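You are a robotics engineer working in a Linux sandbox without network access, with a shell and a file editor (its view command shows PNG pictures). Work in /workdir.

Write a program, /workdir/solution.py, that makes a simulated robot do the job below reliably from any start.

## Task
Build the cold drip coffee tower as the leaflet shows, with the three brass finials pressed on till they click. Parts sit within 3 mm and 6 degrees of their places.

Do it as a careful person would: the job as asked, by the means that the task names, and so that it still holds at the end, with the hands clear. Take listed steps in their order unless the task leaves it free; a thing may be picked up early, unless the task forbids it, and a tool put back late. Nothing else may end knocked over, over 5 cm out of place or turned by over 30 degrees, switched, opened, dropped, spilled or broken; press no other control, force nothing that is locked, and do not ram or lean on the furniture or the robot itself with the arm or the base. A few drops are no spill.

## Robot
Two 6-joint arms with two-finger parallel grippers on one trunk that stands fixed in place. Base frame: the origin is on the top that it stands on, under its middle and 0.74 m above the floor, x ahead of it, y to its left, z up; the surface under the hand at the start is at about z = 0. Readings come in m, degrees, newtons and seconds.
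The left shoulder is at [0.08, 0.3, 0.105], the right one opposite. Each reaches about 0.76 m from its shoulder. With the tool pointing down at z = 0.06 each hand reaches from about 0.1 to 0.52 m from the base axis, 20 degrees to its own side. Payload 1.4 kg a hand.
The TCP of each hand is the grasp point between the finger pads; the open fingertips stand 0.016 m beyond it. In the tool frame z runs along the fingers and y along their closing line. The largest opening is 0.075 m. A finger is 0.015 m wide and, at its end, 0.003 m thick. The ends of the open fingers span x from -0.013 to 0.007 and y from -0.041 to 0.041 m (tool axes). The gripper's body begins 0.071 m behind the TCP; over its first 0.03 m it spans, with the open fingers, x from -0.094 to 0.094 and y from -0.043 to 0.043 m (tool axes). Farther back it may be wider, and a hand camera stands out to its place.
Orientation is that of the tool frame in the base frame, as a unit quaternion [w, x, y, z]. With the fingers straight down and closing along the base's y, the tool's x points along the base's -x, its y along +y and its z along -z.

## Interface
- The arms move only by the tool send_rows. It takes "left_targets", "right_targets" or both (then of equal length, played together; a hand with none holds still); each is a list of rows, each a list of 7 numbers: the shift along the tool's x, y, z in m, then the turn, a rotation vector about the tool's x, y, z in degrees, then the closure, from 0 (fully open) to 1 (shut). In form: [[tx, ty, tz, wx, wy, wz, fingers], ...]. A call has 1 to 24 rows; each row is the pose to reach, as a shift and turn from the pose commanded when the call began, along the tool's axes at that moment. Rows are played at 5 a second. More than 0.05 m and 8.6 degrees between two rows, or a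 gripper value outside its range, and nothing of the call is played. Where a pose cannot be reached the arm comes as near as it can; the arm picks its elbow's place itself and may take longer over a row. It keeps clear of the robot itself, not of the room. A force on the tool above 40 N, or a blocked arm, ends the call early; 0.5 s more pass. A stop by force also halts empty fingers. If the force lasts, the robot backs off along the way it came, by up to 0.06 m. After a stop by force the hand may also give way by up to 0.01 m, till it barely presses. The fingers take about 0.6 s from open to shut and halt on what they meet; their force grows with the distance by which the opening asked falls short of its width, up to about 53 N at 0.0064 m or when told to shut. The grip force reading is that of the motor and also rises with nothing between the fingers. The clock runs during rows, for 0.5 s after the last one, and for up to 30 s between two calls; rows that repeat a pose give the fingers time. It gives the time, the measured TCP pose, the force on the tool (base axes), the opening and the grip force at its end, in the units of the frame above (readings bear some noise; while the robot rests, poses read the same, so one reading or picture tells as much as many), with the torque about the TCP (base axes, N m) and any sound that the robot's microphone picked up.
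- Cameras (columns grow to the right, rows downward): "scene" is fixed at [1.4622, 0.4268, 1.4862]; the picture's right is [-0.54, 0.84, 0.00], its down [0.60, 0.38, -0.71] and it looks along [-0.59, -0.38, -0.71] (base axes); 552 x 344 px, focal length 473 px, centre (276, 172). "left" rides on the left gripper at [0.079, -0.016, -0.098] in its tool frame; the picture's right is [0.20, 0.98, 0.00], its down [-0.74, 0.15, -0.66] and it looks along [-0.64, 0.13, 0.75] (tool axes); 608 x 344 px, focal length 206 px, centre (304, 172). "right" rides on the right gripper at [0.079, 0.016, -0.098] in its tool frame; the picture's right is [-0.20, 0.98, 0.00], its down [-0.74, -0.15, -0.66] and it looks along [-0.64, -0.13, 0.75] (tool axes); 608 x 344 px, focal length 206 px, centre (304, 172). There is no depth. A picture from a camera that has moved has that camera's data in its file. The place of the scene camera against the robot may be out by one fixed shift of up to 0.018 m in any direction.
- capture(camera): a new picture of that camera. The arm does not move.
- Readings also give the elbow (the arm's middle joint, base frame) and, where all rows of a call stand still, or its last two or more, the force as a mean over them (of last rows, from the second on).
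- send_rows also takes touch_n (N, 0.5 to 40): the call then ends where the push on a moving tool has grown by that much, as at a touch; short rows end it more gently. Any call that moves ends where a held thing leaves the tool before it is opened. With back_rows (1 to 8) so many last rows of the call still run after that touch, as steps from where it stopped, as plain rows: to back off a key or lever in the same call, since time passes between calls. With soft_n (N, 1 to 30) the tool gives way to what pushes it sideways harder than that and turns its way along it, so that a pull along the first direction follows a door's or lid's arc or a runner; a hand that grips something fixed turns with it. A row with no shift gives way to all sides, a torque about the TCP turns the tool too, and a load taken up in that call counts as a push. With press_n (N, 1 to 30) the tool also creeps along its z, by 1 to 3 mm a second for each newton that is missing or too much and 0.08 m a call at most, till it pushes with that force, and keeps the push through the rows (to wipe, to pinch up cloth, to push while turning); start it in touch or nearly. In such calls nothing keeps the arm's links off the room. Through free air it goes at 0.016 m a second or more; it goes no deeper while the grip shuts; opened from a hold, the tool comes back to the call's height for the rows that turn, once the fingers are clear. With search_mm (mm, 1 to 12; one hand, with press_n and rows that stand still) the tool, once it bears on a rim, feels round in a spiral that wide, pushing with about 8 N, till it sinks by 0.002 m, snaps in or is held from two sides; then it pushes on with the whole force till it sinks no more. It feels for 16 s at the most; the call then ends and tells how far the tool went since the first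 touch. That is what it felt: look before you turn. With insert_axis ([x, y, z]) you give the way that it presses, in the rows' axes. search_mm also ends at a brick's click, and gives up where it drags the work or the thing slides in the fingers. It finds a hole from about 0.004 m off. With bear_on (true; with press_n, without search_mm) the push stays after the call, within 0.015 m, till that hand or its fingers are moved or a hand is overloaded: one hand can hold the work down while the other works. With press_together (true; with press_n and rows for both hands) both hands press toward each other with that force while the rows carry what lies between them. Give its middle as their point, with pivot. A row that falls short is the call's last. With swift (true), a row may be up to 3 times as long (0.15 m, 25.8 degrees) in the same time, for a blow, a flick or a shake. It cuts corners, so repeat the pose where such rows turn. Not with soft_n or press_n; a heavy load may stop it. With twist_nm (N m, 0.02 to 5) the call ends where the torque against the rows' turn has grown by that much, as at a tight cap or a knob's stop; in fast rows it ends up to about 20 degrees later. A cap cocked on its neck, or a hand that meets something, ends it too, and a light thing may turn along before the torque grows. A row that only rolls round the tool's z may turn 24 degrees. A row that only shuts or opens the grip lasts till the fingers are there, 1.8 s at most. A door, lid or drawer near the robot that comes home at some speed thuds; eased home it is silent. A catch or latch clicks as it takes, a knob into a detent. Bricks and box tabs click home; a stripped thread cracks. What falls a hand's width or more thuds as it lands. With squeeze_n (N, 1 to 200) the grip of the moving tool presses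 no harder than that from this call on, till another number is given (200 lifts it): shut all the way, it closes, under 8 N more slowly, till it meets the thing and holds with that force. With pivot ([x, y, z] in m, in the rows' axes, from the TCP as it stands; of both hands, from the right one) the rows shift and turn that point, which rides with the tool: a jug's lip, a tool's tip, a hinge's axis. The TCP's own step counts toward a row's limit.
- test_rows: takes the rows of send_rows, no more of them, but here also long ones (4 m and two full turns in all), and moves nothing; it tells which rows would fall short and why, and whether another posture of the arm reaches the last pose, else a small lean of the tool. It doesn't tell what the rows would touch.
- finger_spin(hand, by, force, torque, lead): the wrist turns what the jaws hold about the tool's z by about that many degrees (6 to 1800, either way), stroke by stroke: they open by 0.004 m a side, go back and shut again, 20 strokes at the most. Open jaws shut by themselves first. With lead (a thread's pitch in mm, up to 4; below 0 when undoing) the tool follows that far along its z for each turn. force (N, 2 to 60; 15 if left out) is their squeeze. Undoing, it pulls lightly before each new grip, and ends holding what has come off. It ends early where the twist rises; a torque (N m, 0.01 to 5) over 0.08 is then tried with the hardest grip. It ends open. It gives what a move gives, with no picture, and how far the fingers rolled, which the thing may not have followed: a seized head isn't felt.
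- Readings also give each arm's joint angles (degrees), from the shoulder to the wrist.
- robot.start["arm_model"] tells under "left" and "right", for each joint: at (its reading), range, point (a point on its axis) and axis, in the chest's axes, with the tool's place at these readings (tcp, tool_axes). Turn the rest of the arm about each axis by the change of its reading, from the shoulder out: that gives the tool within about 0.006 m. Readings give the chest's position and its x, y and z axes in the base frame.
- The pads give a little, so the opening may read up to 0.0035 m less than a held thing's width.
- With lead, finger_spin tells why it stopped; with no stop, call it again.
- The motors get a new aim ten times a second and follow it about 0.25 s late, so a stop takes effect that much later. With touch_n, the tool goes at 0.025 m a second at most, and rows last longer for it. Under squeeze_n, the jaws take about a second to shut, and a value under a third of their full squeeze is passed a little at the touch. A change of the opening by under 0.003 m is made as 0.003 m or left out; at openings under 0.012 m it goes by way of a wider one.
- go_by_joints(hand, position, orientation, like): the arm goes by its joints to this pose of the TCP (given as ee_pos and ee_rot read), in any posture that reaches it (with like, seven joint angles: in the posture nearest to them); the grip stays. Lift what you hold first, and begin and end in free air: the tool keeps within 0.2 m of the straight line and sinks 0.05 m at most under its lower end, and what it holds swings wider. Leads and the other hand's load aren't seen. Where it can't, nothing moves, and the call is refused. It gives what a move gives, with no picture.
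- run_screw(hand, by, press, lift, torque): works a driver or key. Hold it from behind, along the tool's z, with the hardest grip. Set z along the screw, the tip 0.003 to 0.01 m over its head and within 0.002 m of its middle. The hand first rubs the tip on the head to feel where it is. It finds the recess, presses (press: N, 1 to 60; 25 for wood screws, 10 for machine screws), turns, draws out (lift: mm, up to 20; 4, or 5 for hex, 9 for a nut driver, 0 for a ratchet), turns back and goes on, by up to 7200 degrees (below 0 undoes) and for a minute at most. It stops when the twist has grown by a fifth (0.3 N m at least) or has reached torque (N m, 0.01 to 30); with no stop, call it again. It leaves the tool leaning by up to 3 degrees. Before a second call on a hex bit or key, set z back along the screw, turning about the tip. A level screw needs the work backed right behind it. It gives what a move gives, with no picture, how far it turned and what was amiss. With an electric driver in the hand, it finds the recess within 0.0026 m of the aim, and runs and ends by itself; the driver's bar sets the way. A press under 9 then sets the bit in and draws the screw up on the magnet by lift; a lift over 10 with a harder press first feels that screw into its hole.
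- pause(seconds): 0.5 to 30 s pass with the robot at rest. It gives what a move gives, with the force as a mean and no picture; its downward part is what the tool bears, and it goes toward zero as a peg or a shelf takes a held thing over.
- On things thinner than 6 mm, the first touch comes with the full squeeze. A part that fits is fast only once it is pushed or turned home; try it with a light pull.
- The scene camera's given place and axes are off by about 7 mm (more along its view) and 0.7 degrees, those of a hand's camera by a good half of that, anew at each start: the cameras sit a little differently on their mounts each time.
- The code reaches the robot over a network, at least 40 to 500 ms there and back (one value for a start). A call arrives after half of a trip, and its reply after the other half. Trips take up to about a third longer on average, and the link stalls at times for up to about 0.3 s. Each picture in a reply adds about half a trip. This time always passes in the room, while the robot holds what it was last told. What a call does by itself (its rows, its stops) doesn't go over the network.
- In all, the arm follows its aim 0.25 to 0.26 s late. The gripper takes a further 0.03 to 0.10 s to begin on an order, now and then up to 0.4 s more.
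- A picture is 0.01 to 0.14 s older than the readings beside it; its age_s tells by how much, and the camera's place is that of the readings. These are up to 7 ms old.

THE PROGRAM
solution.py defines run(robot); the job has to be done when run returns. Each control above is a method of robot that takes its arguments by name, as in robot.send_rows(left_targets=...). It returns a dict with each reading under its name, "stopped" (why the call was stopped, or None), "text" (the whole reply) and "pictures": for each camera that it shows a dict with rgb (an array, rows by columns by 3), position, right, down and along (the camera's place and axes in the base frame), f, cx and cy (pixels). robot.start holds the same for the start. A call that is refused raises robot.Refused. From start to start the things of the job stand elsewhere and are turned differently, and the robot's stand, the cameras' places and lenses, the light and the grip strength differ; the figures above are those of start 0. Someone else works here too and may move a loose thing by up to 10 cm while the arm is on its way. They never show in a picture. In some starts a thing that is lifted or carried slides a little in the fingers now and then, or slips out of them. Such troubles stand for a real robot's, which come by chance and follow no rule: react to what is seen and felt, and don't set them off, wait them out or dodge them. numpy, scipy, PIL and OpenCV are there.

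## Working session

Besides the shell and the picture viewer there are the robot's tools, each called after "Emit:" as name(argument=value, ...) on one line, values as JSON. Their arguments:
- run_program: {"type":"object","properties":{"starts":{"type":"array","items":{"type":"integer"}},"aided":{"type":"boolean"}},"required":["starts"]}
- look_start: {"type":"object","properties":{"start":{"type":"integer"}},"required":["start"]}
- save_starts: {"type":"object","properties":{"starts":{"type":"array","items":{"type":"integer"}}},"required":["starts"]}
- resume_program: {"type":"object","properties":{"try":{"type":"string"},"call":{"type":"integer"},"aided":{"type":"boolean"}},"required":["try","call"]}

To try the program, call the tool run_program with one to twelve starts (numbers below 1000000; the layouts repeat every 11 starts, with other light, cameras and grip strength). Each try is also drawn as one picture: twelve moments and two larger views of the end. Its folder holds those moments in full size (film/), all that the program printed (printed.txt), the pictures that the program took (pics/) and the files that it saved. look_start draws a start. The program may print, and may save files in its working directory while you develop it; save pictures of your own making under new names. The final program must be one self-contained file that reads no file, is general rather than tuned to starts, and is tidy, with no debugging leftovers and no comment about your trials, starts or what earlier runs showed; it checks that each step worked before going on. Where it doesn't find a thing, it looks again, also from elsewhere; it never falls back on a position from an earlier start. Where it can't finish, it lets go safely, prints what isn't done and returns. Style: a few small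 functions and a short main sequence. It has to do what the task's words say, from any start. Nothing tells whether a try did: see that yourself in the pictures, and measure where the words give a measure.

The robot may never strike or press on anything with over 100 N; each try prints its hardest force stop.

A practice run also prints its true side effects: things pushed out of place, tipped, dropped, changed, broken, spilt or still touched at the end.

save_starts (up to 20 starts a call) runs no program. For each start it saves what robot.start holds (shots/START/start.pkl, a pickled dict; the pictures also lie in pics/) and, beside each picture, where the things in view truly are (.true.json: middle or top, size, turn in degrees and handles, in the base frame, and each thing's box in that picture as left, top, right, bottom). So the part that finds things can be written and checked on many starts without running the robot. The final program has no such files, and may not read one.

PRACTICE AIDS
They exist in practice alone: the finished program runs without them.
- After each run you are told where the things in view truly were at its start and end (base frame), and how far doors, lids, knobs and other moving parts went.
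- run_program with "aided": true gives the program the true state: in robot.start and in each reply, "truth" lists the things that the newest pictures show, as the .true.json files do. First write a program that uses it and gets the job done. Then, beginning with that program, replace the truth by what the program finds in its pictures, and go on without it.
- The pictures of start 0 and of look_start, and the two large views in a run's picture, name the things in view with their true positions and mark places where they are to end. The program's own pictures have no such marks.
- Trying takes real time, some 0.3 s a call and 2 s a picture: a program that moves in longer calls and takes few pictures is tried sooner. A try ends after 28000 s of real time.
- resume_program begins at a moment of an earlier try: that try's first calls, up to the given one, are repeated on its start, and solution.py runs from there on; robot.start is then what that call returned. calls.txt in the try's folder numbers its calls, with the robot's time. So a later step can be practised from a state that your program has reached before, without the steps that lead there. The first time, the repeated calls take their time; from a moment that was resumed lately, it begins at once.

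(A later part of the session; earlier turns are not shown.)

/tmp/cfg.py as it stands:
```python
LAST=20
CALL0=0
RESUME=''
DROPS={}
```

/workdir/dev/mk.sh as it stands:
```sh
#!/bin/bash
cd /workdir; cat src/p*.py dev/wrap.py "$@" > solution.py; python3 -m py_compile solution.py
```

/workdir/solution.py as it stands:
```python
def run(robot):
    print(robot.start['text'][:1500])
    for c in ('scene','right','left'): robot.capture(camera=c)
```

```bash
cd /workdir; cat src/p6*; cat dev/ed.py; cat dev/go.py
```

```text
# ---------------------------------------------------------------- moving

BACKLASH = np.array([0.17, 0.32, 0.36, 0.28, 0.2, 0.18])  # command that friction swallows when a joint reverses
FULL_OPENING = 0.075
PARKED = np.array([-20, -25, 65, 78, 90, 0])


def row_length(joints):
    """The steps between postures, each as a share of the longest row that is used."""
    tools = forward('right', joints)[6]
    spin = np.degrees(Rotation.from_matrix((inv(tools[:-1]) @ tools[1:])[:, :3, :3]).magnitude())
    return np.maximum.reduce([norm(np.diff(tools[:, :3, 3], axis=0), axis=1) / 0.045, spin / 7.5,
                              abs(np.diff(joints, axis=0)).max(1) / 11])


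def send(scene, arm, commands):
    """Plays a list of joint commands as rows, and raises if the arm is stopped or cannot follow."""
    line = np.array([arm.command, *commands])
    line = np.concatenate([np.linspace(start, end, 2 + int(length))[1:]
                           for start, end, length in zip(line, line[1:], row_length(line))])
    for batch in np.split(line, range(24, len(line), 24)):
        twists = map(to_twist, inv(forward(arm.hand, arm.command)[6]) @ forward(arm.hand, batch)[6])
        rows = [[*twist[:3].tolist(), *np.degrees(twist[3:]).tolist(), arm.closure] for twist in twists]
        reply = scene.reply = scene.robot.send_rows(**{arm.hand + '_targets': rows})
        for step in np.diff([arm.command, *batch], axis=0):
            arm.way = np.where(abs(step) > 0.02, np.sign(step), arm.way)
        scene.stand_as(reply)
        halted = reply['stopped'] or 'out of reach' in reply['text'] and 'the arm fell short'
        arm.command = arm.joints if halted else batch[-1]
        scene.clicks += any(sound in str(reply.get('heard')) for sound in ('snap', 'click'))
        scene.knocks += any(cause in str(reply['stopped']) for cause in ('blocked', 'force'))
        if arm.load and arm.opening < 0.5 * arm.width:
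            arm.load.lose()
            arm.load, halted = None, 'the part has slipped out of the fingers'
        if halted:
            raise Trouble(halted)
    return reply


def travel(scene, arm, goal):
    """Takes the arm to a posture by a free way, slowly near both ends."""
    path = route(Space(scene, arm), arm.true_joints, goal)
    fine = np.concatenate([between(start, end, 0.002)[1:] for start, end in zip(path, path[1:])])
    step = row_length(np.array([path[0], *fine]))
    pace = np.minimum(0.22 + 0.3 * np.minimum(step.cumsum(), step.sum() - step.cumsum()), 0.8)
    rows = np.flatnonzero(np.diff(np.floor((step / pace).cumsum())))
    lag = arm.command - arm.joints - arm.way * BACKLASH / 2
    arm.loosen(1)
    send(scene, arm, [arm.reading_for(fine[row]) + lag * (1 - row / len(fine)) for row in [*rows, len(fine) - 1]])


def park(scene, arm):
    """Folds the arm up high, turned to where it is clear of things."""
    postures = PARKED + np.outer(np.array([0, -25, 25, -50, 50]) - 40 * (arm.hand == 'right'), np.eye(6)[0])
    travel(scene, arm, postures[Space(scene, arm).gaps(postures)[0].argmax()])


def glide(scene, arm, tool, pace=0.008):
    """Moves the tool straight to a frame near by, allowing for the joints' friction."""
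    twist = to_twist(inv(arm.pose) @ tool)
    count = 1 + int(max(norm(twist[:3]), 0.15 * norm(twist[3:])) / pace)
    line = arm.reach(np.array([arm.pose @ from_twist(twist * (row + 1) / count) for row in range(count)]))
    if np.isnan(line).any() or abs(np.diff([arm.true_joints, *line], axis=0)).max() > 25:
        raise Unreachable('out of reach')
    change = line - arm.true_joints
    reverses = (abs(change[-1]) > 0.12) & (np.sign(change[-1]) != arm.way)
    commands = arm.command + change + reverses * np.sign(change[-1]) * BACKLASH
    return send(scene, arm, np.clip(commands, LIMITS[0] + 0.1, LIMITS[1] - 0.1))


def settle(scene, arm, thing, goal, within, pace=0.008):
    """Glides until the fingers, or what they hold, are believed to stand in the goal frame; returns the rest."""
    for glides_left in (3, 2, 1, 0):
        hold = inv(thing.pose) @ arm.pose
        tool = arm.relieved(goal @ hold, goal)
        rest = apart(thing.pose, tool @ inv(hold))
        if rest < within or not glides_left:
            return rest
        if norm(glide(scene, arm, tool, pace)[arm.hand + '_ft_force']) > 20:
            push(scene, arm, goal[:3, 3], np.zeros(3))
            raise Trouble('something is in the way')


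def yielding(arm, joints, point, force):
    """How many degrees each soft joint gives as the tool presses on a point with this force."""
    return np.r_[force, np.cross(point, force)] @ joint_twists(arm.hand, arm.frames(joints)) / STIFFNESS


def push(scene, arm, point, force):
    """Sets the command so far beyond the readings that the tool presses on a point with this force."""
    command = np.clip(arm.joints + yielding(arm, arm.true_joints, point, force), LIMITS[0] + 0.1, LIMITS[1] - 0.1)
    return send(scene, arm, np.linspace(arm.command, command, 3 + int(abs(command - arm.command).max() / 2))[1:])


def set_jaws(scene, arm, opening):
    arm.closure = float(np.clip(1 - opening / FULL_OPENING, 0, 1))
    send(scene, arm, [arm.command] * 2)


def look(scene, arm):
    return View(scene, arm, scene.robot.capture(camera=arm.hand)['pictures'][arm.hand])


def sub(p,a,b):
    p='/workdir/src/'+[f for f in __import__('os').listdir('/workdir/src') if f.startswith(p)][0] if '/' not in p else p
    s=open(p).read(); assert s.count(a)==1,(p,a,s.count(a)); open(p,'w').write(s.replace(a,b))
def cut(p,a,b,new):
    """replaces from a up to (not including) b; b None = to the end"""
    p='/workdir/src/'+[f for f in __import__('os').listdir('/workdir/src') if f.startswith(p)][0] if '/' not in p else p
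    s=open(p).read(); assert s.count(a)==1,(p,a,s.count(a)); i=s.index(a); j=len(s) if b is None else s.index(b,i+1); open(p,'w').write(s[:i]+new+s[j:])
"""python3 dev/go.py LAST [run step]: builds solution.py for the truth-started test, optionally resumed"""
import sys,glob,base64,zlib,os
os.chdir('/workdir'); last=int(sys.argv[1]); res,call='',0
if len(sys.argv)>2:
    f=glob.glob(f'runs/{sys.argv[2]}/snap/step{int(sys.argv[3]):02d}_*.pkl')[0]; call=int(f.split('_')[-1][:-4])
    res=base64.b64encode(zlib.compress(open(f,'rb').read())).decode(); print('resume',sys.argv[2],'call',call)
open('/tmp/cfg.py','w').write(f'LAST={last}\nCALL0={call}\nRESUME={res!r}\nDROPS={os.environ.get("DROPS","{}")}\n')
os.system('dev/mk.sh /tmp/cfg.py dev/s2.py '+os.environ.get('EXTRA',''))
```

```bash
cd /workdir; cat src/p8*
```

```text
# ---------------------------------------------------------------- picking

# In millimetres: the grasp's offset from the part's axis, the height of the fingertips on the part,
# the width held and the opening to come and go with; then the tool's tilts to choose from, and how far
# the pads keep back so that a finger in a round hole bears on both its edges.
Grip = collections.namedtuple('Grip', 'offset tips width opening tilts back', defaults=[0])
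GRIPS = {
    'base': Grip(-51.6, 19.5, 19, 36, (0, 10)),
    'drip dish': Grip(40, 6.5, 1.5, 22, (10, 20, 0)),
    'carafe': Grip(0, 77, 46, 70, (20, 30, 10)),
    'funnel': Grip(0, 10, 52, 75, (20, 10, 30, 0)),
    'pale post': Grip(0, 100, 18, 38, (25, 32, 40, 50)),
    'shelf': Grip(-37.2, 2, 35.5, 49, (25, 30, 35, 40, 43), 2.2),
    'coffee cylinder': Grip(0, 70, 56, 75, (35, 45, 55)),
    'filter': Grip(0, 50, 12, 24, (36, 40, 44)),
    'spreader': Grip(0, 7, 56, 75, (35, 40, 45)),
    'dark post': Grip(0, 70, 18, 38, (35, 42, 50, 60)),
    'finial': Grip(0, 5, 23.5, 38, (55, 52, 48)),
    'globe': Grip(0, 84, 48, 72, (58, 54, 64)),
    'lid': Grip(0, 7, 54, 75, (52, 50, 47)),
    'needle': Grip(0, 106, 20, 38, (80, 85, 76)),
}
PAD = 0.009  # from the TCP to the middle of the pads
SLIDE = np.r_[0.0025, 0, 0.0025, 0, 0.06, 0]  # the spread of a slide, in the tool's axes
LIFT = 0.015  # how far the hand and its load keep over a part as they come and go


def grasp(kind, side, tilt):
    """The tool's frame in the part's."""
    grip = GRIPS[kind]
    height = (grip.tips + 7 * np.cos(np.radians(tilt)) + 6.3 * np.sin(np.radians(tilt))) * MM
    return shift(grip.offset * MM, -np.sign(side) * grip.back * MM, height) @ pointing(side, tilt) @ shift(z=-PAD)


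def holds(kind, pose):
    """The holds to choose from on a part that stands or lies in this pose, the handiest first.

    On a fallen part the last ones have the hand the other way round, or on a finial's two ends,
    and serve only to lay it down better.
    """
    grip, sides = GRIPS[kind], (90, -90)[:1 + bool(GRIPS[kind].offset)]
    if lean(pose) < 30:
        return [grasp(kind, side, tilt) for tilt in (*grip.tilts, 15, 2) for side in sides]
    ends = [shift(*SHAPES[kind].middle) @ turn('x', side) @ shift(z=-PAD) for side in (90, -90) if kind == 'finial']
    found = [grasp(kind, side, tilt) @ turn('z', roll) for side in sides
             for roll, tilts in ((0, (55, 62, 70, 80, 85, 90)), (180, (90, 130, 140))) for tilt in tilts]
    return [hold @ shift(z=-0.002) for hold in found + ends]


def clearance(kind, pose):
    """How far the open fingers must rise to be clear of a part in this pose."""
    return (carry(pose, SHAPES[kind].corners) - carry(pose, [[0, 0, GRIPS[kind].tips * MM]]))[:, 2].max() + 0.004


def open_space(scene, arm, kind, *touched):
    """The room as an arm meets it with its fingers opened for a part."""
    return Space(scene, arm, touched, [(jaws(GRIPS[kind].opening * MM), np.eye(4))])


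def hover_height(kind):
    """How far a part keeps over its seat's mouth until it is seen not to have slid askew."""
    return LIFT + 0.005 + SHAPES[kind].high @ [0.25, 0, 0.08]


def easiest(space, kind, pose, hold, depth=0.01, mouth=None):
    """How easily a part in this pose is reached with this hold, there and straight above, and in which spin.

    Up to the depth the tool should keep its tilt, and its camera should see the mouth, if there is one.
    """
    heights = np.array([0, depth + 0.004, max(depth + hover_height(kind), clearance(kind, pose) + LIFT)])
    upright = shift(z=heights) @ (pose @ spins(kind))[:, None] @ hold
    tools = space.arm.relieved(upright, upright)
    tipped = np.degrees(norm((tools - upright)[:, 1, :3, 2], axis=1))
    strain = np.nan_to_num(norm((space.arm.reach(tools[:, 0])[:, 4:] - [90, 0]) / 90, axis=1))
    ease = np.minimum(space.ease(tools), 1.2 - tipped / 5) * (1 - 0.1 * strain)
    if mouth is not None:
        cameras = space.arm.camera_at(tools[:, 1])
        for number in np.flatnonzero(ease > 0):
            seen = (off_centre(cameras[number, None], mouth)[0] < 1.1
                    and space.open_view(cameras[number, :3, 3], mouth, 0.01, space.touched))
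            ease[number] *= 1 if seen else 0.7
    return ease.max(), spins(kind)[ease.argmax()]


def easiest_at(scene, seat, hold):
    space = open_space(scene, scene.arms['right'], seat.kind, seat.holder)
    ease, spin = easiest(space, seat.kind, seat.pose, hold, seat.depth, seat.mouth)
    return ease * (abs(hold[2, 1]) < 0.7), spin


def takings(scene, arm, parts, seat):
    """The ways for an arm to take one of the parts, each with its merit, which is small unless it suits the seat."""
    first = seat.kind == 'shelf' and min(parts, key=lambda part: norm(part.pose[:2, 3] - SHOULDER))
    for rank, hold in enumerate(holds(seat.kind, parts[0].pose)):
        placing = easiest_at(scene, seat, hold)[0] if arm.hand == 'right' else 0
        for part in parts:
            picking, spin = easiest(open_space(scene, arm, part.kind, part, part.parent), part.kind, part.pose, hold)
            ease = min(1.5 * picking, placing) * (1 - 0.04 * rank / (1 + bool(GRIPS[part.kind].offset)))
            if picking > 0:
                yield max(ease, 0) + 0.05 * picking + (part is first and ease > 0.3), arm, part, spin, hold, 180 - lean(hold), picking, placing


def choose(scene, parts, seat):
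    """Settles which arm works, and returns the part to take and the hold on it."""
    options = [*takings(scene, scene.arms['right'], parts, seat)]
    if all(option[0] < 0.045 for option in options):
        options += takings(scene, scene.arms['left'], parts, seat)
    if not options:
        parts[0].root.lose()
        raise Trouble(f'there is no way to hold the {seat.kind}')
    _, scene.worker, part, spin, hold, *info = max(options, key=lambda option: option[0])
    say('choose', seat.kind, np.array(info), part.pose[:3, 3], round(lean(part.pose)), *['LEFT'] * (scene.worker.hand == 'left'))
    part.rest = part.rest @ spin
    return part, hold


def follow_slide(scene, views, part):
    """Tries whether the held part has clearly slid along the jaws' faces, and raises if that has tipped it."""
    before, trials = scene.belief.mean[part.slot].copy(), []
    weights = np.sqrt([len(view.contour(part)[0]) + 1 for view in views])
    for angle in (None, 0, -9, 9, -18, 18, -27, 27):
        with scene.belief.trial():
            if angle is not None:
                scene.belief.mean[part.slot][4] += np.radians(angle)
                part.loosen(SLIDE)
            shares = np.nan_to_num([view.fit(part, need=0.3) for view in views], nan=0.5)
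            twist = scene.belief.mean[part.slot] - before
        tipped = abs(twist[4]) > np.radians(7)
        handicap = (1 + tipped) * (angle is not None) / norm(weights)
        trials.append((np.average(shares, weights=weights) - handicap, twist, tipped))
        if angle is None and shares.min() > 0.68:
            break
    merit, twist, tipped = max(trials, key=lambda trial: trial[0])
    say('slide?', np.round([trial[0] for trial in trials], 2), np.degrees(twist[4]).round(1)) if merit > trials[0][0] or tipped else None
    if merit > 0.35 and (tipped or merit > trials[0][0]):
        scene.belief.mean[part.slot] += twist
        part.loosen(SLIDE)
        if tipped:
            raise Trouble(f'the {part.kind} has slid in the fingers')


def observe(scene, thing, arms=(), need=0.45, part=None):
    """Takes pictures and fits a thing, then the part in or just out of the hand, then whatever else is near.

    The plainest piece of what the thing is built into goes first, so that the rest is sought close by. The working
    hand's camera judges the part's distance poorly, so that is left to the other as far as it looks from the side.
    Returns the best share found of the outline of each thing in sight.
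    """
    worker, views, shares = scene.worker, [look(scene, arm) for arm in arms or [scene.worker]], {}
    near = [other for other in scene.things
            if other.known and other is not part and norm(other.pose[:3, 3] - thing.pose[:3, 3]) < 0.22]
    pile, leaders = [other for other in near if other.root is thing.root], {}

    def fit(view, other, need):
        share = view.fit(other, need)
        if share >= shares.get(other, 0):
            shares[other] = share
        DEV.setdefault('shares', {})[view.arm.hand, other] = share  # DEV

    for view in views:
        view.fit(view.arm.fingers)
        leaders[view] = max(pile, key=lambda other: (view.contour(other)[3] != GLASS).sum())
        for other in dict.fromkeys([leaders[view], thing]):
            fit(view, other, need if other in (thing, thing.root) else 0.55)
        if view.arm is not worker:
            view.fit(worker.fingers, need=0.6)
    if worker.load and len(views) > 1:
        follow_slide(scene, views, worker.load)
    for view in views:
        if part:
            own, other = (unit(part.middle - arm.camera.pose[:3, 3]) for arm in (worker, view.arm))
            part.loosen_along(0.002 * own * (1 - (own @ other) ** 2) * (len(view.contour(part)[0]) >= 5))
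            fit(view, part, 0.35)
        for other in near:
            if other not in (leaders[view], thing):
                fit(view, other, 0.65)
    return shares


def take_hold(scene, part, hold):
    """Brings the open fingers down round a part, checking on the way that it is there, and shuts them."""
    arm, grip, top = scene.worker, GRIPS[part.kind], clearance(part.kind, part.pose)
    above = shift(z=top + LIFT) @ part.pose @ hold
    set_jaws(scene, arm, grip.opening * MM)
    travel(scene, arm, arm.reach(arm.relieved(above, above)))
    part.root.loosen(spread(5, 0, 0, 2.5) if part.root.kind == 'rack' else spread(2, 0, 0, 1))
    sure = 0.3 if scene.failures > 3 else 0.4 if part.hints or part.root.hints or part.kind == 'needle' else 0.52
    for heights, need in (((top + LIFT, top / 2 + 0.003), sure), ((top / 2, 0), 0.25)):
        part.loosen(spread(1.5 if part.root is part else 0.7, 0, 0, 0))
        shares = observe(scene, part, need=max(need, 0.4))
        say('pick', np.round([shares.get(part.root, np.nan), shares.get(part, np.nan)], 2), (to_twist(inv(part.pose) @ arm.pose @ inv(hold)) * 1000).round(1))
        if shares.get(part, 1) < need or part.root.kind == 'rack' and shares.get(part.root, 1) < 0.35:
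            (part if part.built or shares.get(part.root, 0) > 0.5 else part.root).lose()
            raise Trouble(f'the {part.kind} is not where it was')
        for height, within in zip(heights, (0.005, 0.0012 + heights[1] / 4)):
            rest = settle(scene, arm, arm.fingers, shift(z=height) @ part.pose @ hold, within)
            if rest > within + 0.006:
                raise Trouble(f'the hand does not get to the {part.kind}')
    if rest > within:
        push(scene, arm, part.middle, np.zeros(3))
    set_jaws(scene, arm, 0)
    say('closed', arm.opening, (to_twist(inv(part.pose) @ arm.pose @ inv(hold)) * 1000).round(1))
    if abs(arm.opening - grip.width * MM) > min(0.005, grip.width * MM * 0.3 + 0.0025) or arm.opening < 0.0008:
        let_go(scene, part)
        part.lose()
        raise Trouble(f'the fingers have missed the {part.kind}')


def let_go(scene, part):
    """Opens the fingers and lifts them clear of the part."""
    arm = scene.worker
    arm.load = None
    set_jaws(scene, arm, GRIPS[part.kind].opening * MM)
    settle(scene, arm, arm.fingers, shift(z=clearance(part.kind, part.pose) + LIFT) @ arm.pose, 0.004, 0.006)


def withdraw(scene):
    """Lifts the working hand straight up until its load, or else its fingers, are clear of everything."""
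    arm, rises = scene.worker, np.arange(0.01, 0.125, 0.004)
    thing = arm.load or arm.fingers
    clear = scene.gap(thing, shift(z=rises) @ thing.pose) > 0.008
    goal = shift(z=rises[clear.argmax()] + 0.01) @ arm.pose
    glide(scene, arm, arm.relieved(goal, goal), 0.004)


def draw_out(scene, needle):
    """Rights the needle in its narrow hole and lifts it. While it binds and holds the hand back, rocks it."""
    arm, (x, y, z) = scene.worker, needle.pose[:3, 3]
    upright = turn('z', np.degrees(np.arctan2(needle.pose[1, 0], needle.pose[0, 0])))
    settle(scene, arm, needle, shift(x, y, z) @ upright, 0.001)
    glide(scene, arm, shift(z=0.035) @ arm.pose, 0.004)
    for heading in range(0, 420, 60):
        say('rise', round(1000 * (needle.pose[2, 3] - z), 1), round(lean(needle.pose), 1), arm.reply['right_ft_force'])
        if needle.pose[2, 3] > z + 0.02:
            return
        rocked = shift(x, y, needle.pose[2, 3]) @ turn('z', heading) @ turn('x', 3.5) @ turn('z', -heading) @ upright
        glide(scene, arm, rocked @ inv(needle.pose) @ arm.pose, 0.003)
    settle(scene, arm, needle, shift(x, y, z) @ upright, 0.002)
    let_go(scene, needle)
    needle.lose()
    raise Trouble('the needle does not come out of its hole')


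def pick(scene, part, hold):
    """Lifts a part. The jaws centre it between them and leave it as it is along their faces."""
    arm, pad = scene.worker, shift(z=PAD)
    take_hold(scene, part, hold)
    off = to_twist(inv(arm.pose @ pad) @ part.pose @ hold @ pad) * [1, 0, 1, 0, 1, 0]
    arm.load, arm.width, part.hints = part, arm.opening, [part.pose]
    pivot = arm.pose @ pad
    part.put(arm.fingers, pivot @ from_twist(off) @ inv(hold @ pad), spread(1.5, 1.5, 1.5, 1.5), pivot)
    if part.kind == 'needle' and lean(part.pose) < 15:
        draw_out(scene, part)
    withdraw(scene)
    shares = observe(scene, part)
    say('lifted', arm.opening, round(shares.get(part, -1), 2), (scene.belief.mean[part.slot] * 1000).round(1))


def free_place(scene, part, seat):
    """A free place to lay the held part, where it lay or among the others; if possible one that suits its seat."""
    space, builder = (open_space(scene, arm, part.kind) for arm in (scene.worker, scene.arms['right']))
    hold, options = inv(part.pose) @ scene.worker.pose, []
    spots = np.r_[RANDOM.dirichlet([0.5] * 3, 300)[:, None] @ RANDOM.choice(scene.ground, (300, 3)),
                  RANDOM.normal(part.hints[0][:2, 3], 0.005, (60, 1, 2))][:, 0]
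    for rest in rests(part.kind):
        wanted = [other for other in holds(part.kind, rest)
                  if seat.holder.known and easiest_at(scene, seat, other)[0] > 0.1]
        poses = shift(*spots.T) @ turn('z', RANDOM.uniform(0, 360, len(spots))) @ rest
        gaps = np.minimum(scene.gap(part, poses), RANDOM.uniform(0.025, 0.026, len(spots)))
        for number in np.argsort(-gaps)[:min(200 // len(rests(part.kind)), sum(gaps > 0.008))]:
            ease, spin = easiest(space, part.kind, shift(z=0.006) @ poses[number], hold)
            if ease > 0.2:
                onward = max([easiest(builder, part.kind, poses[number], other)[0] for other in wanted], default=0)
                options.append((min(ease, 0.7) + 2 * np.clip(onward, 0, 0.9) + 20 * gaps[number] - lean(rest) / 360,
                                poses[number] @ spin))
    if not options:
        raise Trouble(f'there is no place to lay the {part.kind}')
    say('free place', len(options), max(options, key=lambda option: option[0])[0])
    return max(options, key=lambda option: option[0])[1]


def set_down(scene, seat):
    """Lays the held part on a free place on the table."""
    arm, part = scene.worker, scene.worker.load
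    pose = free_place(scene, part, seat)
    above = shift(z=hover_height(part.kind)) @ pose
    travel(scene, arm, arm.reach(arm.relieved(above @ inv(part.pose) @ arm.pose, above)))
    observe(scene, part)
    settle(scene, arm, part, shift(z=0.006) @ pose, 0.003)
    glide(scene, arm, shift(z=-0.011) @ arm.pose, 0.003)
    push(scene, arm, part.middle, np.zeros(3))
    part.put(scene.belief, pose, spread(6, 0, 0, 5), shift(*part.middle))
    let_go(scene, part)
    shares = observe(scene, part)
    say('laid', shares.get(part), part.pose[:3, 3], lean(part.pose))


# ---------------------------------------------------------------- placing

PECKS = [0, 0, *(0.0016 * np.exp(2j * np.pi * np.arange(5) / 5)), *(0.003 * np.exp(2j * np.pi * np.arange(0.5, 6) / 6))]


def misfit(part, seat):
    """The part's foot in the seat's frame."""
    return (inv(seat.pose) @ part.pose)[:3, 3]


def watch(scene, part, seat, spin, across):
    """Brings the left camera, if it can, to where it sees the seat's mouth and is out of the right arm's way."""
    arm, watcher, expected = scene.worker, scene.arms['left'], []
    if watcher.opening > 0.02:
        set_jaws(scene, watcher, 0.012)
    for height in (0, max(clearance(part.kind, seat.pose) + LIFT, seat.depth + hover_height(part.kind))):
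        tool = shift(z=height) @ seat.pose @ spin @ inv(part.pose) @ arm.pose
        real = arm.physical(arm.reach(arm.relieved(tool, tool)))
        expected += arm.bodies(real, [(jaws(GRIPS[part.kind].opening * MM), np.eye(4))])[1:]
    space, distance = Space(scene, watcher, expected=expected), min(0.14 + part.shape.radius, 0.19)
    with contextlib.suppress(Unreachable):
        posture = viewpoint(space, seat.mouth, distance, 28, across, part.shape.high[0] + 0.01, [part, seat.holder])
        travel(scene, watcher, posture)


def inspect(scene, part, seat, tag=''):
    """Looks at a part and its holder with both hands' cameras."""
    DEV['shares'] = {}  # DEV
    shares, right = observe(scene, seat.holder, scene.arms.values(), part=part), scene.worker
    rel = adjoint(inv(shift(*seat.mouth))) @ (part.jacobian - seat.holder.jacobian)
    say(tag, np.round([DEV['shares'].get((h, t), np.nan) for h in MIRROR for t in (seat.holder, part)], 2), (misfit(part, seat) * 1000).round(1), round(lean(inv(seat.pose) @ part.pose), 1), 'sd', (1000 * np.sqrt(np.diag(rel @ scene.belief.cov @ rel.T))[:3]).round(1), 'lag', (right.command - right.joints).round(1))
    return shares


def doubt(part, seat):
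    """The level direction in which the part's foot is least surely known against its seat, times that spread."""
    effect = (adjoint(inv(shift(*part.pose[:3, 3]))) @ (part.jacobian - seat.holder.jacobian))[:2]
    variance, axes = np.linalg.eigh(effect @ part.belief.cov @ effect.T)
    return axes[:, 1] * np.sqrt(variance[1])


def hover(scene, part, seat, spin):
    """Carries the part over its seat and measures both afresh, since either may have shifted on the way."""
    arm, above = scene.worker, seat.pose @ shift(z=seat.depth + hover_height(part.kind)) @ spin
    travel(scene, arm, arm.reach(arm.relieved(above @ inv(part.pose) @ arm.pose, above)))
    watch(scene, part, seat, spin, seat.mouth - arm.camera.pose[:3, 3])
    part.loosen(spread(2.5, 2.5, 2, 2))
    part.loosen_along(0.004 * part.pose[:3, 2] * ('post' in part.kind))
    tower = [thing for thing in scene.things if thing.built and thing.known]
    for thing in tower:
        thing.loosen(spread(0.3, 0.1, 0.1, 0.2))
    shares = inspect(scene, part, seat, 'hover')
    if shares.get(seat.holder, 0) < 0.35:
        seat.holder.loosen(spread(2, 1, 1, 1))
        if max([shares[thing] for thing in tower if thing in shares], default=1) < 0.45:
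            seat.holder.root.lose()
        raise Trouble(f'the {seat.holder.kind} is not where it was')
    fallen = [post for post in scene.every('pale post', 'dark post')
              if post.parent is seat.holder and shares.get(post, 1) < 0.25]
    if fallen and part.kind == 'shelf':
        set_down(scene, seat)
        for post in fallen:
            post.built = None
            post.lose()
        raise Trouble('a post is missing')


def lower(scene, part, seat, aim):
    """Lowers the part into its seat, a deep one in stages; returns whether it got there."""
    arm = scene.worker
    for height in [*np.arange(seat.depth - 0.011, 0.01, -0.03), 0]:
        goal = seat.pose @ shift(z=height - 0.0015) @ aim
        glide(scene, arm, arm.relieved(goal @ inv(part.pose) @ arm.pose, goal), 0.003)
        part.loosen(spread(0.5, 0.5, 0.5, 0.5))
        seat.holder.loosen(spread(1.5 if seat.holder.kind == 'carafe' else 0.3, 0, 0, 0))
        inspect(scene, part, seat, 'down')
        if not seat.holds(part, height):
            return False
    return True


def insert(scene, part, seat, spin):
    """Lines the part up over its seat and lowers it; where it lands on the rim, tries again a little to one side."""
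    arm, drift = scene.worker, np.zeros(2)
    for attempt, peck in enumerate(PECKS):
        aim = shift(*np.array([peck.real, peck.imag]) - drift) @ spin
        if attempt == 1:
            watch(scene, part, seat, spin, seat.mouth - scene.arms['left'].camera.pose[:3, 3])
        for _ in range(3):
            settle(scene, arm, part, seat.pose @ shift(z=seat.depth + 0.004) @ aim, 0.0008)
            shares = inspect(scene, part, seat, 'near')
            if norm(doubt(part, seat)) > 0.0011:
                watch(scene, part, seat, spin, doubt(part, seat))
                shares = inspect(scene, part, seat, 'near2')
            if norm(misfit(part, seat)[:2] - aim[:2, 3]) < 0.0009 or shares.get(part, 1) < 0.3:
                break
        if shares.get(part, 1) < 0.3:
            break
        start = misfit(part, seat)[:2]
        if lower(scene, part, seat, aim):
            return
        drift += (np.clip(misfit(part, seat)[:2] - start, -0.003, 0.003) - drift) / 2
        push(scene, arm, part.pose[:3, 3], np.zeros(3))
        settle(scene, arm, part, shift(z=0.005) @ part.pose, 0.002)
    withdraw(scene)
    set_down(scene, seat)
    part.lose()
    raise Trouble(f'the {part.kind} does not go in')


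def centre(scene, part, seat):
    """Shifts the carafe, which has play in its dish, onto the tower's axis: by its neck or by the funnel in it."""
    arm, stack = scene.worker, [part] + [seat.holder] * (part.kind == 'funnel')
    for _ in range(6):
        off = seat.holder.root.pose[:2, 3] - np.mean([thing.pose[:2, 3] for thing in stack], axis=0)
        say('centre', (off * 1000).round(1))
        if norm(off) < 0.001:
            break
        glide(scene, arm, shift(*off) @ arm.pose)
        stack[-1].loosen(spread(1, 0, 0.3, 0))
        inspect(scene, part, seat, 'centred')


def release(scene, part, seat):
    """Lets go of a part in its seat and makes sure that it stays down and upright."""
    part.put(seat.holder, seat.pose, spread(1.2, 2, 1.5, 1))
    let_go(scene, part)
    if inspect(scene, part, seat, 'after').get(part, 0) < 0.45:
        part.lose()
    if not part.known or not seat.holds(part, 0.001) or lean(part.pose) > 5:
        raise Trouble(f'the {part.kind} is not in its place')
    if part.kind != 'finial':
        scene.belief.measure(np.eye(len(scene.belief.mean))[part.slot][2:5] * [[1], [0.06], [0.06]],
                             -scene.belief.mean[part.slot][2:5] * [1, 0.06, 0.06], 0.0005)


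def place(scene, part, seat):
    """Puts the held part in its seat. If the hold does not allow it, lays it down to be taken anew."""
    ease, spin = easiest_at(scene, seat, inv(part.pose) @ scene.worker.pose)
    if ease <= 0 or scene.worker.hand == 'left':
        set_down(scene, seat)
        raise Trouble(f'the {part.kind} needs another hold')
    hover(scene, part, seat, spin)
    insert(scene, part, seat, spin)
    if part.kind in ('carafe', 'funnel'):
        centre(scene, part, seat)
    release(scene, part, seat)


def pressing_hold(scene, part):
    """The hold on a seated finial that leaves the wrist the most room to press."""
    arm, space, options = scene.worker, open_space(scene, scene.worker, part.kind, part, part.parent), []
    for tilt, spin in itertools.product(range(50, 76, 5), turn('z', np.arange(0, 360, 5))):
        tool = part.pose @ spin @ grasp(part.kind, 0, tilt)
        joints = arm.reach(tool)
        if arm.headroom(joints).min() > 5:
            give = yielding(arm, joints, part.pose[:3, 3], [0, 0, -1])[3]
            force = (LIMITS[1, 3] - arm.reading_for(joints)[3]) / give
            ease = space.ease(np.array([[tool, shift(z=clearance(part.kind, part.pose) + LIFT) @ tool]]))[0]
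            if ease > 0:
                merit = min(force / 24, 1) + 0.4 * min(ease, 0.7) - 0.001 * (tilt + abs(joints[4] - 90))
                options.append((merit, inv(part.pose) @ tool, tilt, force, ease))
    if not options:
        raise Trouble('there is no way to press the finial')
    say('pressing', np.array(max(options, key=lambda option: option[0])[2:]))
    return max(options, key=lambda option: option[0])[1]


def press_home(scene, part):
    """Takes a seated finial anew and presses it straight down, harder and harder, until it clicks."""
    arm, clicks = scene.worker, scene.clicks
    if not part.known:
        raise Trouble('the finial is not on its post')
    take_hold(scene, part, pressing_hold(scene, part))
    for force in (5, 10, 14, 17, 20, 23, 26):
        reply = push(scene, arm, part.pose[:3, 3], [0, 0, -force])
        say('press', force, reply['right_ft_force'], (arm.pose[:3, 3] * 1000).round(1), arm.command.round(1), (arm.command - arm.joints).round(1))
        if scene.clicks > clicks:
            break
    for force in (force / 2, 2, 0):
        push(scene, arm, part.pose[:3, 3], [0, 0, -force])
    let_go(scene, part)
    if scene.clicks == clicks:
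        raise Trouble('the finial has not clicked')
```

```bash
cd /workdir; cat src/p9*; cat src/p7*
```

```text
# ---------------------------------------------------------------- the job

# What goes on what; in millimetres, the height of its foot over that of its holder, and how deep it engages.
Step = collections.namedtuple('Step', 'name kind on hole height depth')
STEPS = [
    Step('drip dish', 'drip dish', 'base', None, 19, 5),
    Step('carafe', 'carafe', 'drip dish', None, 3, 13),
    Step('funnel', 'funnel', 'carafe', None, 80, 8),
    *[Step(f'pale post {hole + 1}', 'pale post', 'base', hole, 10, 14) for hole in range(3)],
    Step('lower shelf', 'shelf', 'base', None, 149, 26),
    Step('coffee cylinder', 'coffee cylinder', 'lower shelf', None, -8, 20),
    Step('filter', 'filter', 'coffee cylinder', None, 24, 71),
    Step('spreader', 'spreader', 'coffee cylinder', None, 89, 6),
    *[Step(f'dark post {hole + 1}', 'dark post', 'lower shelf', hole, 12, 14) for hole in range(3)],
    Step('upper shelf', 'shelf', 'lower shelf', None, 127, 22),
    *[Step(f'finial {hole + 1}', 'finial', 'upper shelf', hole, 12, 10) for hole in range(3)],
    Step('globe', 'globe', 'upper shelf', None, -4, 16),
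    Step('lid', 'lid', 'globe', None, 92, 6),
    Step('needle', 'needle', 'lid', None, -87, 104),
]


class Seat:
    """The place where a part belongs, riding on its holder."""

    def __init__(self, kind, holder, offset, depth):
        self.kind, self.holder, self.offset, self.depth = kind, holder, offset, depth
        # How much too high a seated part may seem; a post's height in the fingers is the hardest to see.
        self.slack = 0.008 if 'post' in kind else np.clip(depth / 2, 0.003, 0.0055)

    @property
    def pose(self):
        return self.holder.pose @ self.offset

    @property
    def mouth(self):
        return (self.pose @ shift(z=self.depth))[:3, 3]

    def holds(self, part, height):
        """Whether a part is in the seat, and not beside it, down to about this height."""
        off = misfit(part, self)
        return off[2] < height + self.slack and norm(off[:2]) < 0.0036 + 2 * norm(doubt(part, self))


def roomier(scene, base):
    """A pose close to the base's own, and clear of other things, in which the arm is least cramped as it builds."""
    x, y, angle = np.mgrid[-0.045:0.046:0.005, -0.045:0.046:0.005, -24:25:4].reshape(3, -1)
    moved = np.hypot(x, y) + 0.0003 * abs(angle)
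    poses, moved = (shift(x, y) @ base.pose @ turn('z', angle))[moved < 0.046], moved[moved < 0.046]
    reach = norm((poses[:, None] @ [np.eye(4), *HOLES])[..., :2, 3] - SHOULDER, axis=-1)
    gap = np.concatenate([scene.gap(base, some) for some in np.array_split(poses, 50)])
    merit = np.minimum(reach[:, 1:].min(1), 0.19) + 0.5 * np.minimum(reach[:, 0], 0.235) - 0.15 * moved
    return poses[np.argmax(merit - 2 * np.maximum(0.02 - gap, 0))]


def drag(scene, base, goal):
    """Takes the base by the web on its leading side and draws it over the table."""
    arm = scene.worker = scene.arms['right']
    space, start, options = open_space(scene, arm, 'base', base), base.pose, []
    for spin, side, tilt in itertools.product(spins('base'), (90, -90), GRIPS['base'].tilts):
        hold = spin @ grasp('base', side, tilt)
        ease = space.ease(np.array([[shift(z=z) @ pose @ hold for pose in (start, goal) for z in (0, 0.025)]]))[0]
        leading = unit(hold[:2, 3]) @ unit((inv(start) @ goal)[:2, 3])
        options.append((min(ease, 1) + 0.3 * leading - 0.005 * tilt - 9 * (ease <= 0), hold))
    merit, hold = max(options, key=lambda option: option[0])
    say('drag', merit, start[:3, 3], to_twist(inv(start) @ goal))
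    take_hold(scene, base, hold)
    for share in np.linspace(0, 1, 2 + int(apart(start, goal) / 0.005))[1:]:
        eased = start @ from_twist(share * to_twist(inv(start) @ goal)) @ shift(z=0.003)
        settle(scene, arm, arm.fingers, eased @ hold, 0.004)
        say('dragging', round(share, 2), (to_twist(inv(goal @ hold) @ arm.pose) * 1000).round(1), arm.reply['right_ft_force'], arm.opening, (arm.command - arm.joints).round(1))
    push(scene, arm, goal[:3, 3], np.zeros(3))
    base.put(scene.belief, goal, spread(6, 0, 0, 6))
    let_go(scene, base)
    shares = observe(scene, base)
    say('dragged', shares.get(base), to_twist(inv(goal) @ base.pose))


def make_room(scene, seat):
    """Draws the base a little away from the right shoulder if need be, and numbers its holes, the nearest last."""
    base = seat.holder
    goal = roomier(scene, base)
    if apart(base.pose, goal) > 0.006:
        if scene.worker.load:
            set_down(scene, seat)
        drag(scene, base, goal)
    base.rest = base.rest @ min(spins('base'), key=lambda spin: norm((base.pose @ spin @ HOLES[2])[:2, 3] - SHOULDER))
    scene.site = base.pose


def seat_for(scene, step):
    offset = shift(z=step.height * MM) @ (np.eye(4) if step.hole is None else HOLES[step.hole])
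    return Seat(step.kind, next(thing for thing in scene.things if thing.built == step.on), offset, step.depth * MM)


def build(scene, step):
    """Puts the step's part in its place, going on from wherever an earlier attempt has left things."""
    seat = seat_for(scene, step)
    parts = [thing for thing in scene.every(step.kind) if not thing.built]
    for thing in [seat.holder, *parts]:
        if not thing.known:
            relocate(scene, thing.root)
    park(scene, scene.arms['left'])
    if step is STEPS[0] and (scene.site is None or apart(seat.holder.pose, scene.site) > 0.02):
        make_room(scene, seat)
    if not scene.worker.load:
        pick(scene, *choose(scene, [part for part in parts if part.hints][:1] or parts, seat))
    part = scene.worker.load
    place(scene, part, seat)
    part.built = step.name


def build_up_to(scene, number):
    """Builds a step, and before it any earlier one whose part has gone missing."""
    for step in STEPS[:number + 1]:
        if not any(thing.built == step.name for thing in scene.things):
            build(scene, step)


def persist(scene, name, attempts, action, *arguments):
    """Tries an action until it works, drawing the hand back after each failure; returns whether it did."""
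    for attempt in range(attempts):
        scene.failures = attempt
        try:
            action(scene, *arguments)
            return True
        except (Trouble, ValueError, scene.robot.Refused) as trouble:
            print(f'{name}: {trouble}')
            say('TROUBLE', name, trouble, _tb.format_exc() if isinstance(trouble, ValueError) else '')
        arm = scene.worker
        arm.loosen(3)
        with contextlib.suppress(Trouble, scene.robot.Refused):
            if not arm.load:
                set_jaws(scene, arm, arm.opening + 0.016 * (arm.closure == 1))
            withdraw(scene)
        if scene.knocks >= 3:
            break
    return False


def empty_hand(scene, step):
    """Lays down what the hand holds or, where that has failed, returns it to its place in the rack."""
    part = scene.worker.load
    if part and scene.failures and part.stocked is not None:
        place(scene, part, Seat(part.kind, scene.every('rack')[0], part.stocked, 0.018))
    elif part:
        set_down(scene, seat_for(scene, step))


def assemble(scene):
    """Takes the steps in their order for as long as they work; returns what is left undone."""
    undone = []
    for number, step in enumerate(STEPS):
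        if any(thing.built == step.name for thing in scene.things): continue  # DEV
        dev_step(scene, number, step)  # DEV
        if not persist(scene, step.name, 8, build_up_to, number):
            persist(scene, 'laying down', 3, empty_hand, step)
            return undone + [later.name for later in STEPS[number:]]
        part = next(thing for thing in scene.things if thing.built == step.name)
        if step.kind == 'finial' and not persist(scene, step.name, 3, press_home, part):
            undone.append('pressing ' + step.name)
    return undone


def run(robot):
    scene = Scene(robot)
    for hand, arm in scene.arms.items():
        View(scene, arm, robot.start['pictures'][hand]).fit(arm.fingers)
    undone = assemble(scene) if persist(scene, 'survey', 3, survey) else [step.name for step in STEPS]
    for arm in scene.arms.values():
        persist(scene, 'parking', 3, park, arm)
    print('Not done: ' + ', '.join(undone) if undone else 'The tower is built.')
# ---------------------------------------------------------------- finding

SYMMETRY = {'base': 120, 'shelf': 120, 'rack': 360, 'leaflet': 360}  # all others are round
TABLE = (-0.2, -0.85), (0.58, 0.3)
SPOTS = {'right': [(0.28, -0.28, 0), (0.3, -0.45, 0), (0.22, -0.62, 0), (0.05, -0.55, 0), (-0.05, -0.6, 0.12),
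                   (0.18, -0.35, 0), (0.36, -0.1, 0), (0.2, -0.05, 0), (0, -0.17, 0)],
         'left': [(0.36, 0.1, 0), (0.3, -0.1, 0), (0.14, 0.08, 0)]}


def spins(kind):
    """The turns about its axis that leave a thing looking the same; in finer steps where the wrist is cramped."""
    return turn('z', np.arange(0, 360, SYMMETRY.get(kind, {'needle': 2, 'finial': 5}.get(kind, 15))))


@functools.lru_cache(maxsize=None)
def rests(kind):
    """The frames in which a thing stays put on a level top, the most upright first."""
    if kind in SYMMETRY:
        return [np.eye(4)]
    shape, found = SHAPES[kind], []
    hull = ConvexHull(shape.corners[:, ::2])
    for (x, z, offset), ends in zip(hull.equations, hull.points[hull.simplices]):
        rest = shift(z=-offset) @ turn('y', np.degrees(np.arctan2(x, -z)))
        (along, _, height), feet = carry(rest, shape.middle[None])[0], ends @ rest[0, ::2]
        stance = np.ptp(feet)
        if x > -1e-6 and abs(along - feet.mean()) < stance / 2 + 0.003 and stance > min(0.45 * height, 0.015):
            found.append(shift(-along) @ rest)
    return sorted(found, key=lean)


@functools.lru_cache(maxsize=None)
def sketch(kind, rest):
    """Points on a resting thing and on the top round it, their materials, and which of them are on the thing."""
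    points, materials, frame = [], [], rests(kind)[rest]
    for name, offset, count in [(kind, frame, 50)] + [(name, offset, 4) for name, offset in STOCK if kind == 'rack']:
        shape = SHAPES[name]
        nearest = [shape.pieces[number].material
                   for number in np.argmin([piece.distance(shape.dots) for piece in shape.pieces], axis=0)]
        chosen = RANDOM.choice(np.flatnonzero(np.array(nearest) != 'faint'), count)
        points += [*carry(offset, shape.dots[chosen] * 0.9 + shape.middle * 0.1)]
        materials += [MATERIALS.index(nearest[number]) for number in chosen]
    if kind == 'leaflet':
        face = SHAPES[kind].pieces[0]
        around = face.middle + 1.15 * (np.linspace(*face.ends, 5).reshape(-1, 3) - face.middle)
        around = around[abs((around - face.middle) / (face.corners.max(0) - face.middle)).max(1) > 1.1]
    else:
        sides, around = ConvexHull(carry(frame, SHAPES[kind].corners)[:, :2]).equations, ring(1, 0, 24)
        around *= ((0.012 - sides[:, 2]) / np.maximum(around[:, :2] @ sides[:, :2].T, 1e-6)).min(1)[:, None]
    materials += [np.bincount(materials).argmax()] * len(around)
    return np.r_[points, around], np.array(materials), np.arange(len(materials)) < len(points)


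def heat(view, places, level):
    """For each resting thing and each of its places: the likeness summed on it and round it, and the points counted.

    What is known to stand higher than the level is left out.
    """
    grid = np.mgrid[4:view.size[0]:8, 4:view.size[1]:8].T
    solids = [solid for solid in view.scene.solids() if carry(solid[2], solid[1].corners)[:, 2].max() > level + 0.003]
    covered = np.any([np.isfinite(depth) for _, _, depth in view.hits(grid.reshape(-1, 2), solids)], axis=0)
    covered = cv2.dilate(covered.reshape(grid.shape[:2]).astype(np.uint8), np.ones((2, 2))) > 0
    maps, not_table = np.zeros((len(MATERIALS), *view.size[::-1])), 1 - likeness(view.colour, FAINT) ** 2
    for material in {material for resting in places for material in sketch(*resting)[1]}:
        maps[material] = likeness(view.colour, material) * not_table
    maps[GLASS] = np.clip(tint(view.colour) / 0.07, 0, 1)
    for resting, frames in places.items():
        points, materials, inside = sketch(*resting)
        sums, near = np.zeros((len(frames), 2, 2)), view.within(*view.project(frames[:, :3, 3]), border=-40)
        shares = np.c_[inside / inside.sum(), ~inside / (~inside).sum()]
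        for some in np.array_split(np.flatnonzero(near), 1 + near.sum() // 1000):
            pixels, depth = view.project(carry(frames[some], points))
            column, row = np.moveaxis(np.clip(pixels, 0, view.size - 1).astype(int), -1, 0)
            seen = view.within(pixels, depth) & ~covered[row // 8, column // 8]
            weight = seen / (1 + (depth / view.arm.RANGE) ** 4)
            sums[some] = np.stack([(maps[materials, row, column] * weight) @ shares, weight @ shares], axis=1)
        yield sums


def is_vacant(scene, kind, poses):
    """For a stack of poses, whether a thing would keep out of the others, but for their outer millimetres.

    An upright one may stand in the rack or in the tower.
    """
    shape, vacant = SHAPES[kind], np.ones(len(poses), bool)
    dots = shape.dots[::len(shape.dots) // 30 + 1]
    inward = unit(dots[:, :2]) * np.minimum(norm(dots[:, :2], axis=1, keepdims=True), 0.009)
    core = carry(poses, np.c_[dots[:, :2] - inward, np.clip(dots[:, 2], 0.005, shape.high[2] - 0.005)])
    for other in scene.things:
        if other.known:
            encloses = bool(other.built or other.kind == 'rack') and kind not in (other.kind, 'shelf')
            outside = other.shape.distance(carry(inv(other.pose), core), 0.003).min(1) > 0.002
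            vacant &= outside | encloses & (poses[:, 2, 2] > 0.87)
    return vacant


def guesses(scene, views, restings, low, high, level=0.0):
    """For each kind of thing and way of resting: the few free poses within a level rectangle that look most like it."""
    places = {}
    for kind, rest in restings:
        step, lying = 0.003 + 0.07 * SHAPES[kind].radius, 1 < lean(rests(kind)[rest]) < 179
        x, y, angle = np.mgrid[low[0]:high[0]:step * (1 + 0.3 * lying), low[1]:high[1]:step * (1 + 0.3 * lying),
                               0:360 if lying else SYMMETRY.get(kind, 1):15].reshape(3, -1)
        places[kind, rest] = shift(x, y, level) @ turn('z', angle)
    totals = [np.zeros((len(frames), 2, 2)) for frames in places.values()]
    for view in views:
        totals = [total + sums for total, sums in zip(totals, heat(view.recall(), places, level))]
    found = []
    for ((kind, rest), frames), sums in zip(places.items(), totals):
        score = (sums[:, 0] / (sums[:, 1] + [0.25, 0.05])) @ [1, -1]
        order = np.argsort(-score)[:min(3000, sum(score > 0.12))]
        poses = frames[order] @ rests(kind)[rest]
        left = is_vacant(scene, kind, poses)
        for _ in range(4):
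            if left.any():
                best = left.argmax()
                found.append((kind, poses[best]))
                left &= norm((frames[order] - frames[order[best]])[:, :2, 3], axis=1) > 0.6 * SHAPES[kind].radius
    return found


def weigh(scene, views, thing, pose, leaning):
    """Puts a thing near a pose and fits it to all views; returns the share of its outline that they bear out."""
    rough = thing.kind in SYMMETRY or lean(pose) > 20
    thing.put(scene.belief, pose, spread(5 + 4 * rough, 6 * leaning, 7 * leaning, 6 * rough),
              shift(*carry(pose, thing.shape.middle[None])[0]))
    lengths = np.array([len(view.recall().contour(thing)[0]) for view in views])
    best = np.argsort(-lengths)[:4]
    shares = np.nan_to_num([views[number].recall().fit(thing, need=0.4) for number in best])
    return shares @ lengths[best] / (lengths[best].sum() + 10) - 0.08 * leaning - 0.15 * (lean(pose) > 150)


def is_borne(scene, thing, pose):
    """Whether a thing in this pose would rest on the table or on another thing."""
    return carry(pose, thing.shape.corners)[:, 2].min() < 0.007 or scene.gap(thing, pose) < 0.006


def find(scene, views, things, candidates, leanings=(False,), need=0.42):
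    """Gives things those of the candidate poses that fit best; things that are not found stay without a parent."""
    trials = []
    for (kind, pose), leaning in itertools.product(candidates, leanings):
        thing = next(thing for thing in things if thing.kind == kind)
        with scene.belief.trial():
            share = weigh(scene, views, thing, pose, leaning)
            unmoved = share > 0.42 and any(pose is hint for hint in thing.hints)
            trials.append((share + 0.1 * unmoved, kind, thing.pose, leaning))
        thing.parent = None
    say('find', ' '.join(f'{kind[:4]}:{share:.2f}@{pose[0,3]:.3f},{pose[1,3]:.3f},{pose[2,3]:.3f} L{lean(pose):.0f}{"*" * leaning}' for share, kind, pose, leaning in sorted(trials, key=lambda trial: -trial[0])[:8]))
    for share, kind, pose, leaning in sorted(trials, key=lambda trial: -trial[0]):
        thing = next((thing for thing in things if thing.kind == kind and not thing.parent), None)
        if thing and share > need and is_vacant(scene, kind, pose[None])[0] and is_borne(scene, thing, pose):
            weigh(scene, views, thing, pose, leaning)
    refit(scene, views, things)


def find_upright(scene, views, things):
    restings = sorted({(thing.kind, 0) for thing in things})
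    find(scene, views, things, guesses(scene, views, restings, *TABLE))


def find_fallen(scene, views, thing, low, high, need):
    """Seeks a thing within a rectangle, resting any way on the table or on something flat, or leaning on it."""
    restings = [(thing.kind, rest) for rest in range(len(rests(thing.kind)))]
    flats = scene.every('base', 'shelf', 'rack')
    refit(scene, views, flats)
    candidates = [(thing.kind, pose) for pose in thing.hints] + guesses(scene, views, restings, low, high)
    for flat in flats:
        if flat.known:
            corners = carry(flat.pose, flat.shape.corners)
            start, end = np.maximum(low, corners.min(0)[:2]), np.minimum(high, corners.max(0)[:2])
            if (start < end).all():
                candidates += guesses(scene, views, restings, start, end, corners[:, 2].max())
    find(scene, views, [thing], candidates, (False, True), need)


def refit(scene, views, things):
    for view, thing in itertools.product(views, things):
        if thing.known:
            view.recall().fit(thing, need=0.6)
    scene.stand_as(scene.reply)


def look_at(scene, arm, spots, distance, slope):
    """A picture of each spot that the arm can get a view of; spots above the table are seen more from the side."""
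    views = []
    for spot in np.array(spots, float):
        with contextlib.suppress(Unreachable):
            travel(scene, arm, viewpoint(Space(scene, arm), spot, distance, slope - 200 * spot[2]))
            views.append(look(scene, arm))
    return views


def sweep(scene, slope):
    """Pictures of the whole table from above."""
    views = []
    for hand, spots in SPOTS.items():
        views += look_at(scene, scene.arms[hand], spots, 0.4, slope)
        park(scene, scene.arms[hand])
    return views


def survey(scene):
    """Finds everything on the table, the large and plain things first, and looks again for what is missing."""
    (base,), (leaflet,), views = scene.every('base'), scene.every('leaflet'), []
    find_upright(scene, [View(scene, scene.mast, scene.robot.start['pictures']['scene'])], [leaflet])
    if leaflet.known:
        leaflet.put(scene.belief, leaflet.pose, spread(15, 0, 0, 4))
    for slope in (70, 58, 80):
        views += sweep(scene, slope)
        refit(scene, views, [leaflet])
        for kinds, afresh in itertools.product(INVENTORY, (True, False)):
            group = scene.every(*kinds)
            if not all(thing.known for thing in group):
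                wanted = [thing for thing in group if afresh and thing is not leaflet or not thing.known]
                for thing in wanted:
                    thing.parent = None
                find_upright(scene, views, wanted)
        say('survey', [thing.kind for thing in scene.things if not thing.known])
        if all(thing.known for thing in scene.things):
            break
    base.built, scene.safe_height = 'base', 0.115
    scene.ground = [thing.pose[:2, 3] for thing in scene.things if thing.known and thing.root is thing is not leaflet]


def look_closer(scene, views, thing):
    """Looks straight down on a thing that lies on its side, to tell which end is which."""
    pose, middle = thing.pose, shift(*thing.middle)
    views = views + look_at(scene, scene.arms['right'], [thing.middle * [1, 1, 0]], 0.14 + thing.shape.radius, 85)
    thing.parent = None
    find(scene, views, [thing], [(thing.kind, middle @ turn('z', end) @ inv(middle) @ pose) for end in (0, 180)],
         (False, True))


def relocate(scene, thing):
    """Finds a lost thing again: round about where it was last or, if it is not plainly there, anywhere on the table."""
    views = []
    if thing.hints:
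        spot = carry(thing.hints[0], thing.shape.middle[None])[0] * [1, 1, 0]
        views = look_at(scene, scene.arms['right'], [spot, *spot + ring(0.1, 0, 4)], 0.33, 65)
        find_fallen(scene, views, thing, spot[:2] - 0.2, spot[:2] + 0.2, need=0.6)
    if not thing.known:
        views += sweep(scene, RANDOM.uniform(55, 80))
        find_fallen(scene, views, thing, *TABLE, need=0.42)
    if thing.known and 60 < lean(thing.pose) < 120:
        look_closer(scene, views, thing)
    if not thing.known:
        raise Trouble(f'the {thing.kind} is not to be found')
    if thing.kind == 'base' and thing.hints:
        thing.rest = thing.rest @ max(spins('base'), key=lambda spin: np.trace(inv(thing.hints[0]) @ thing.pose @ spin))
```

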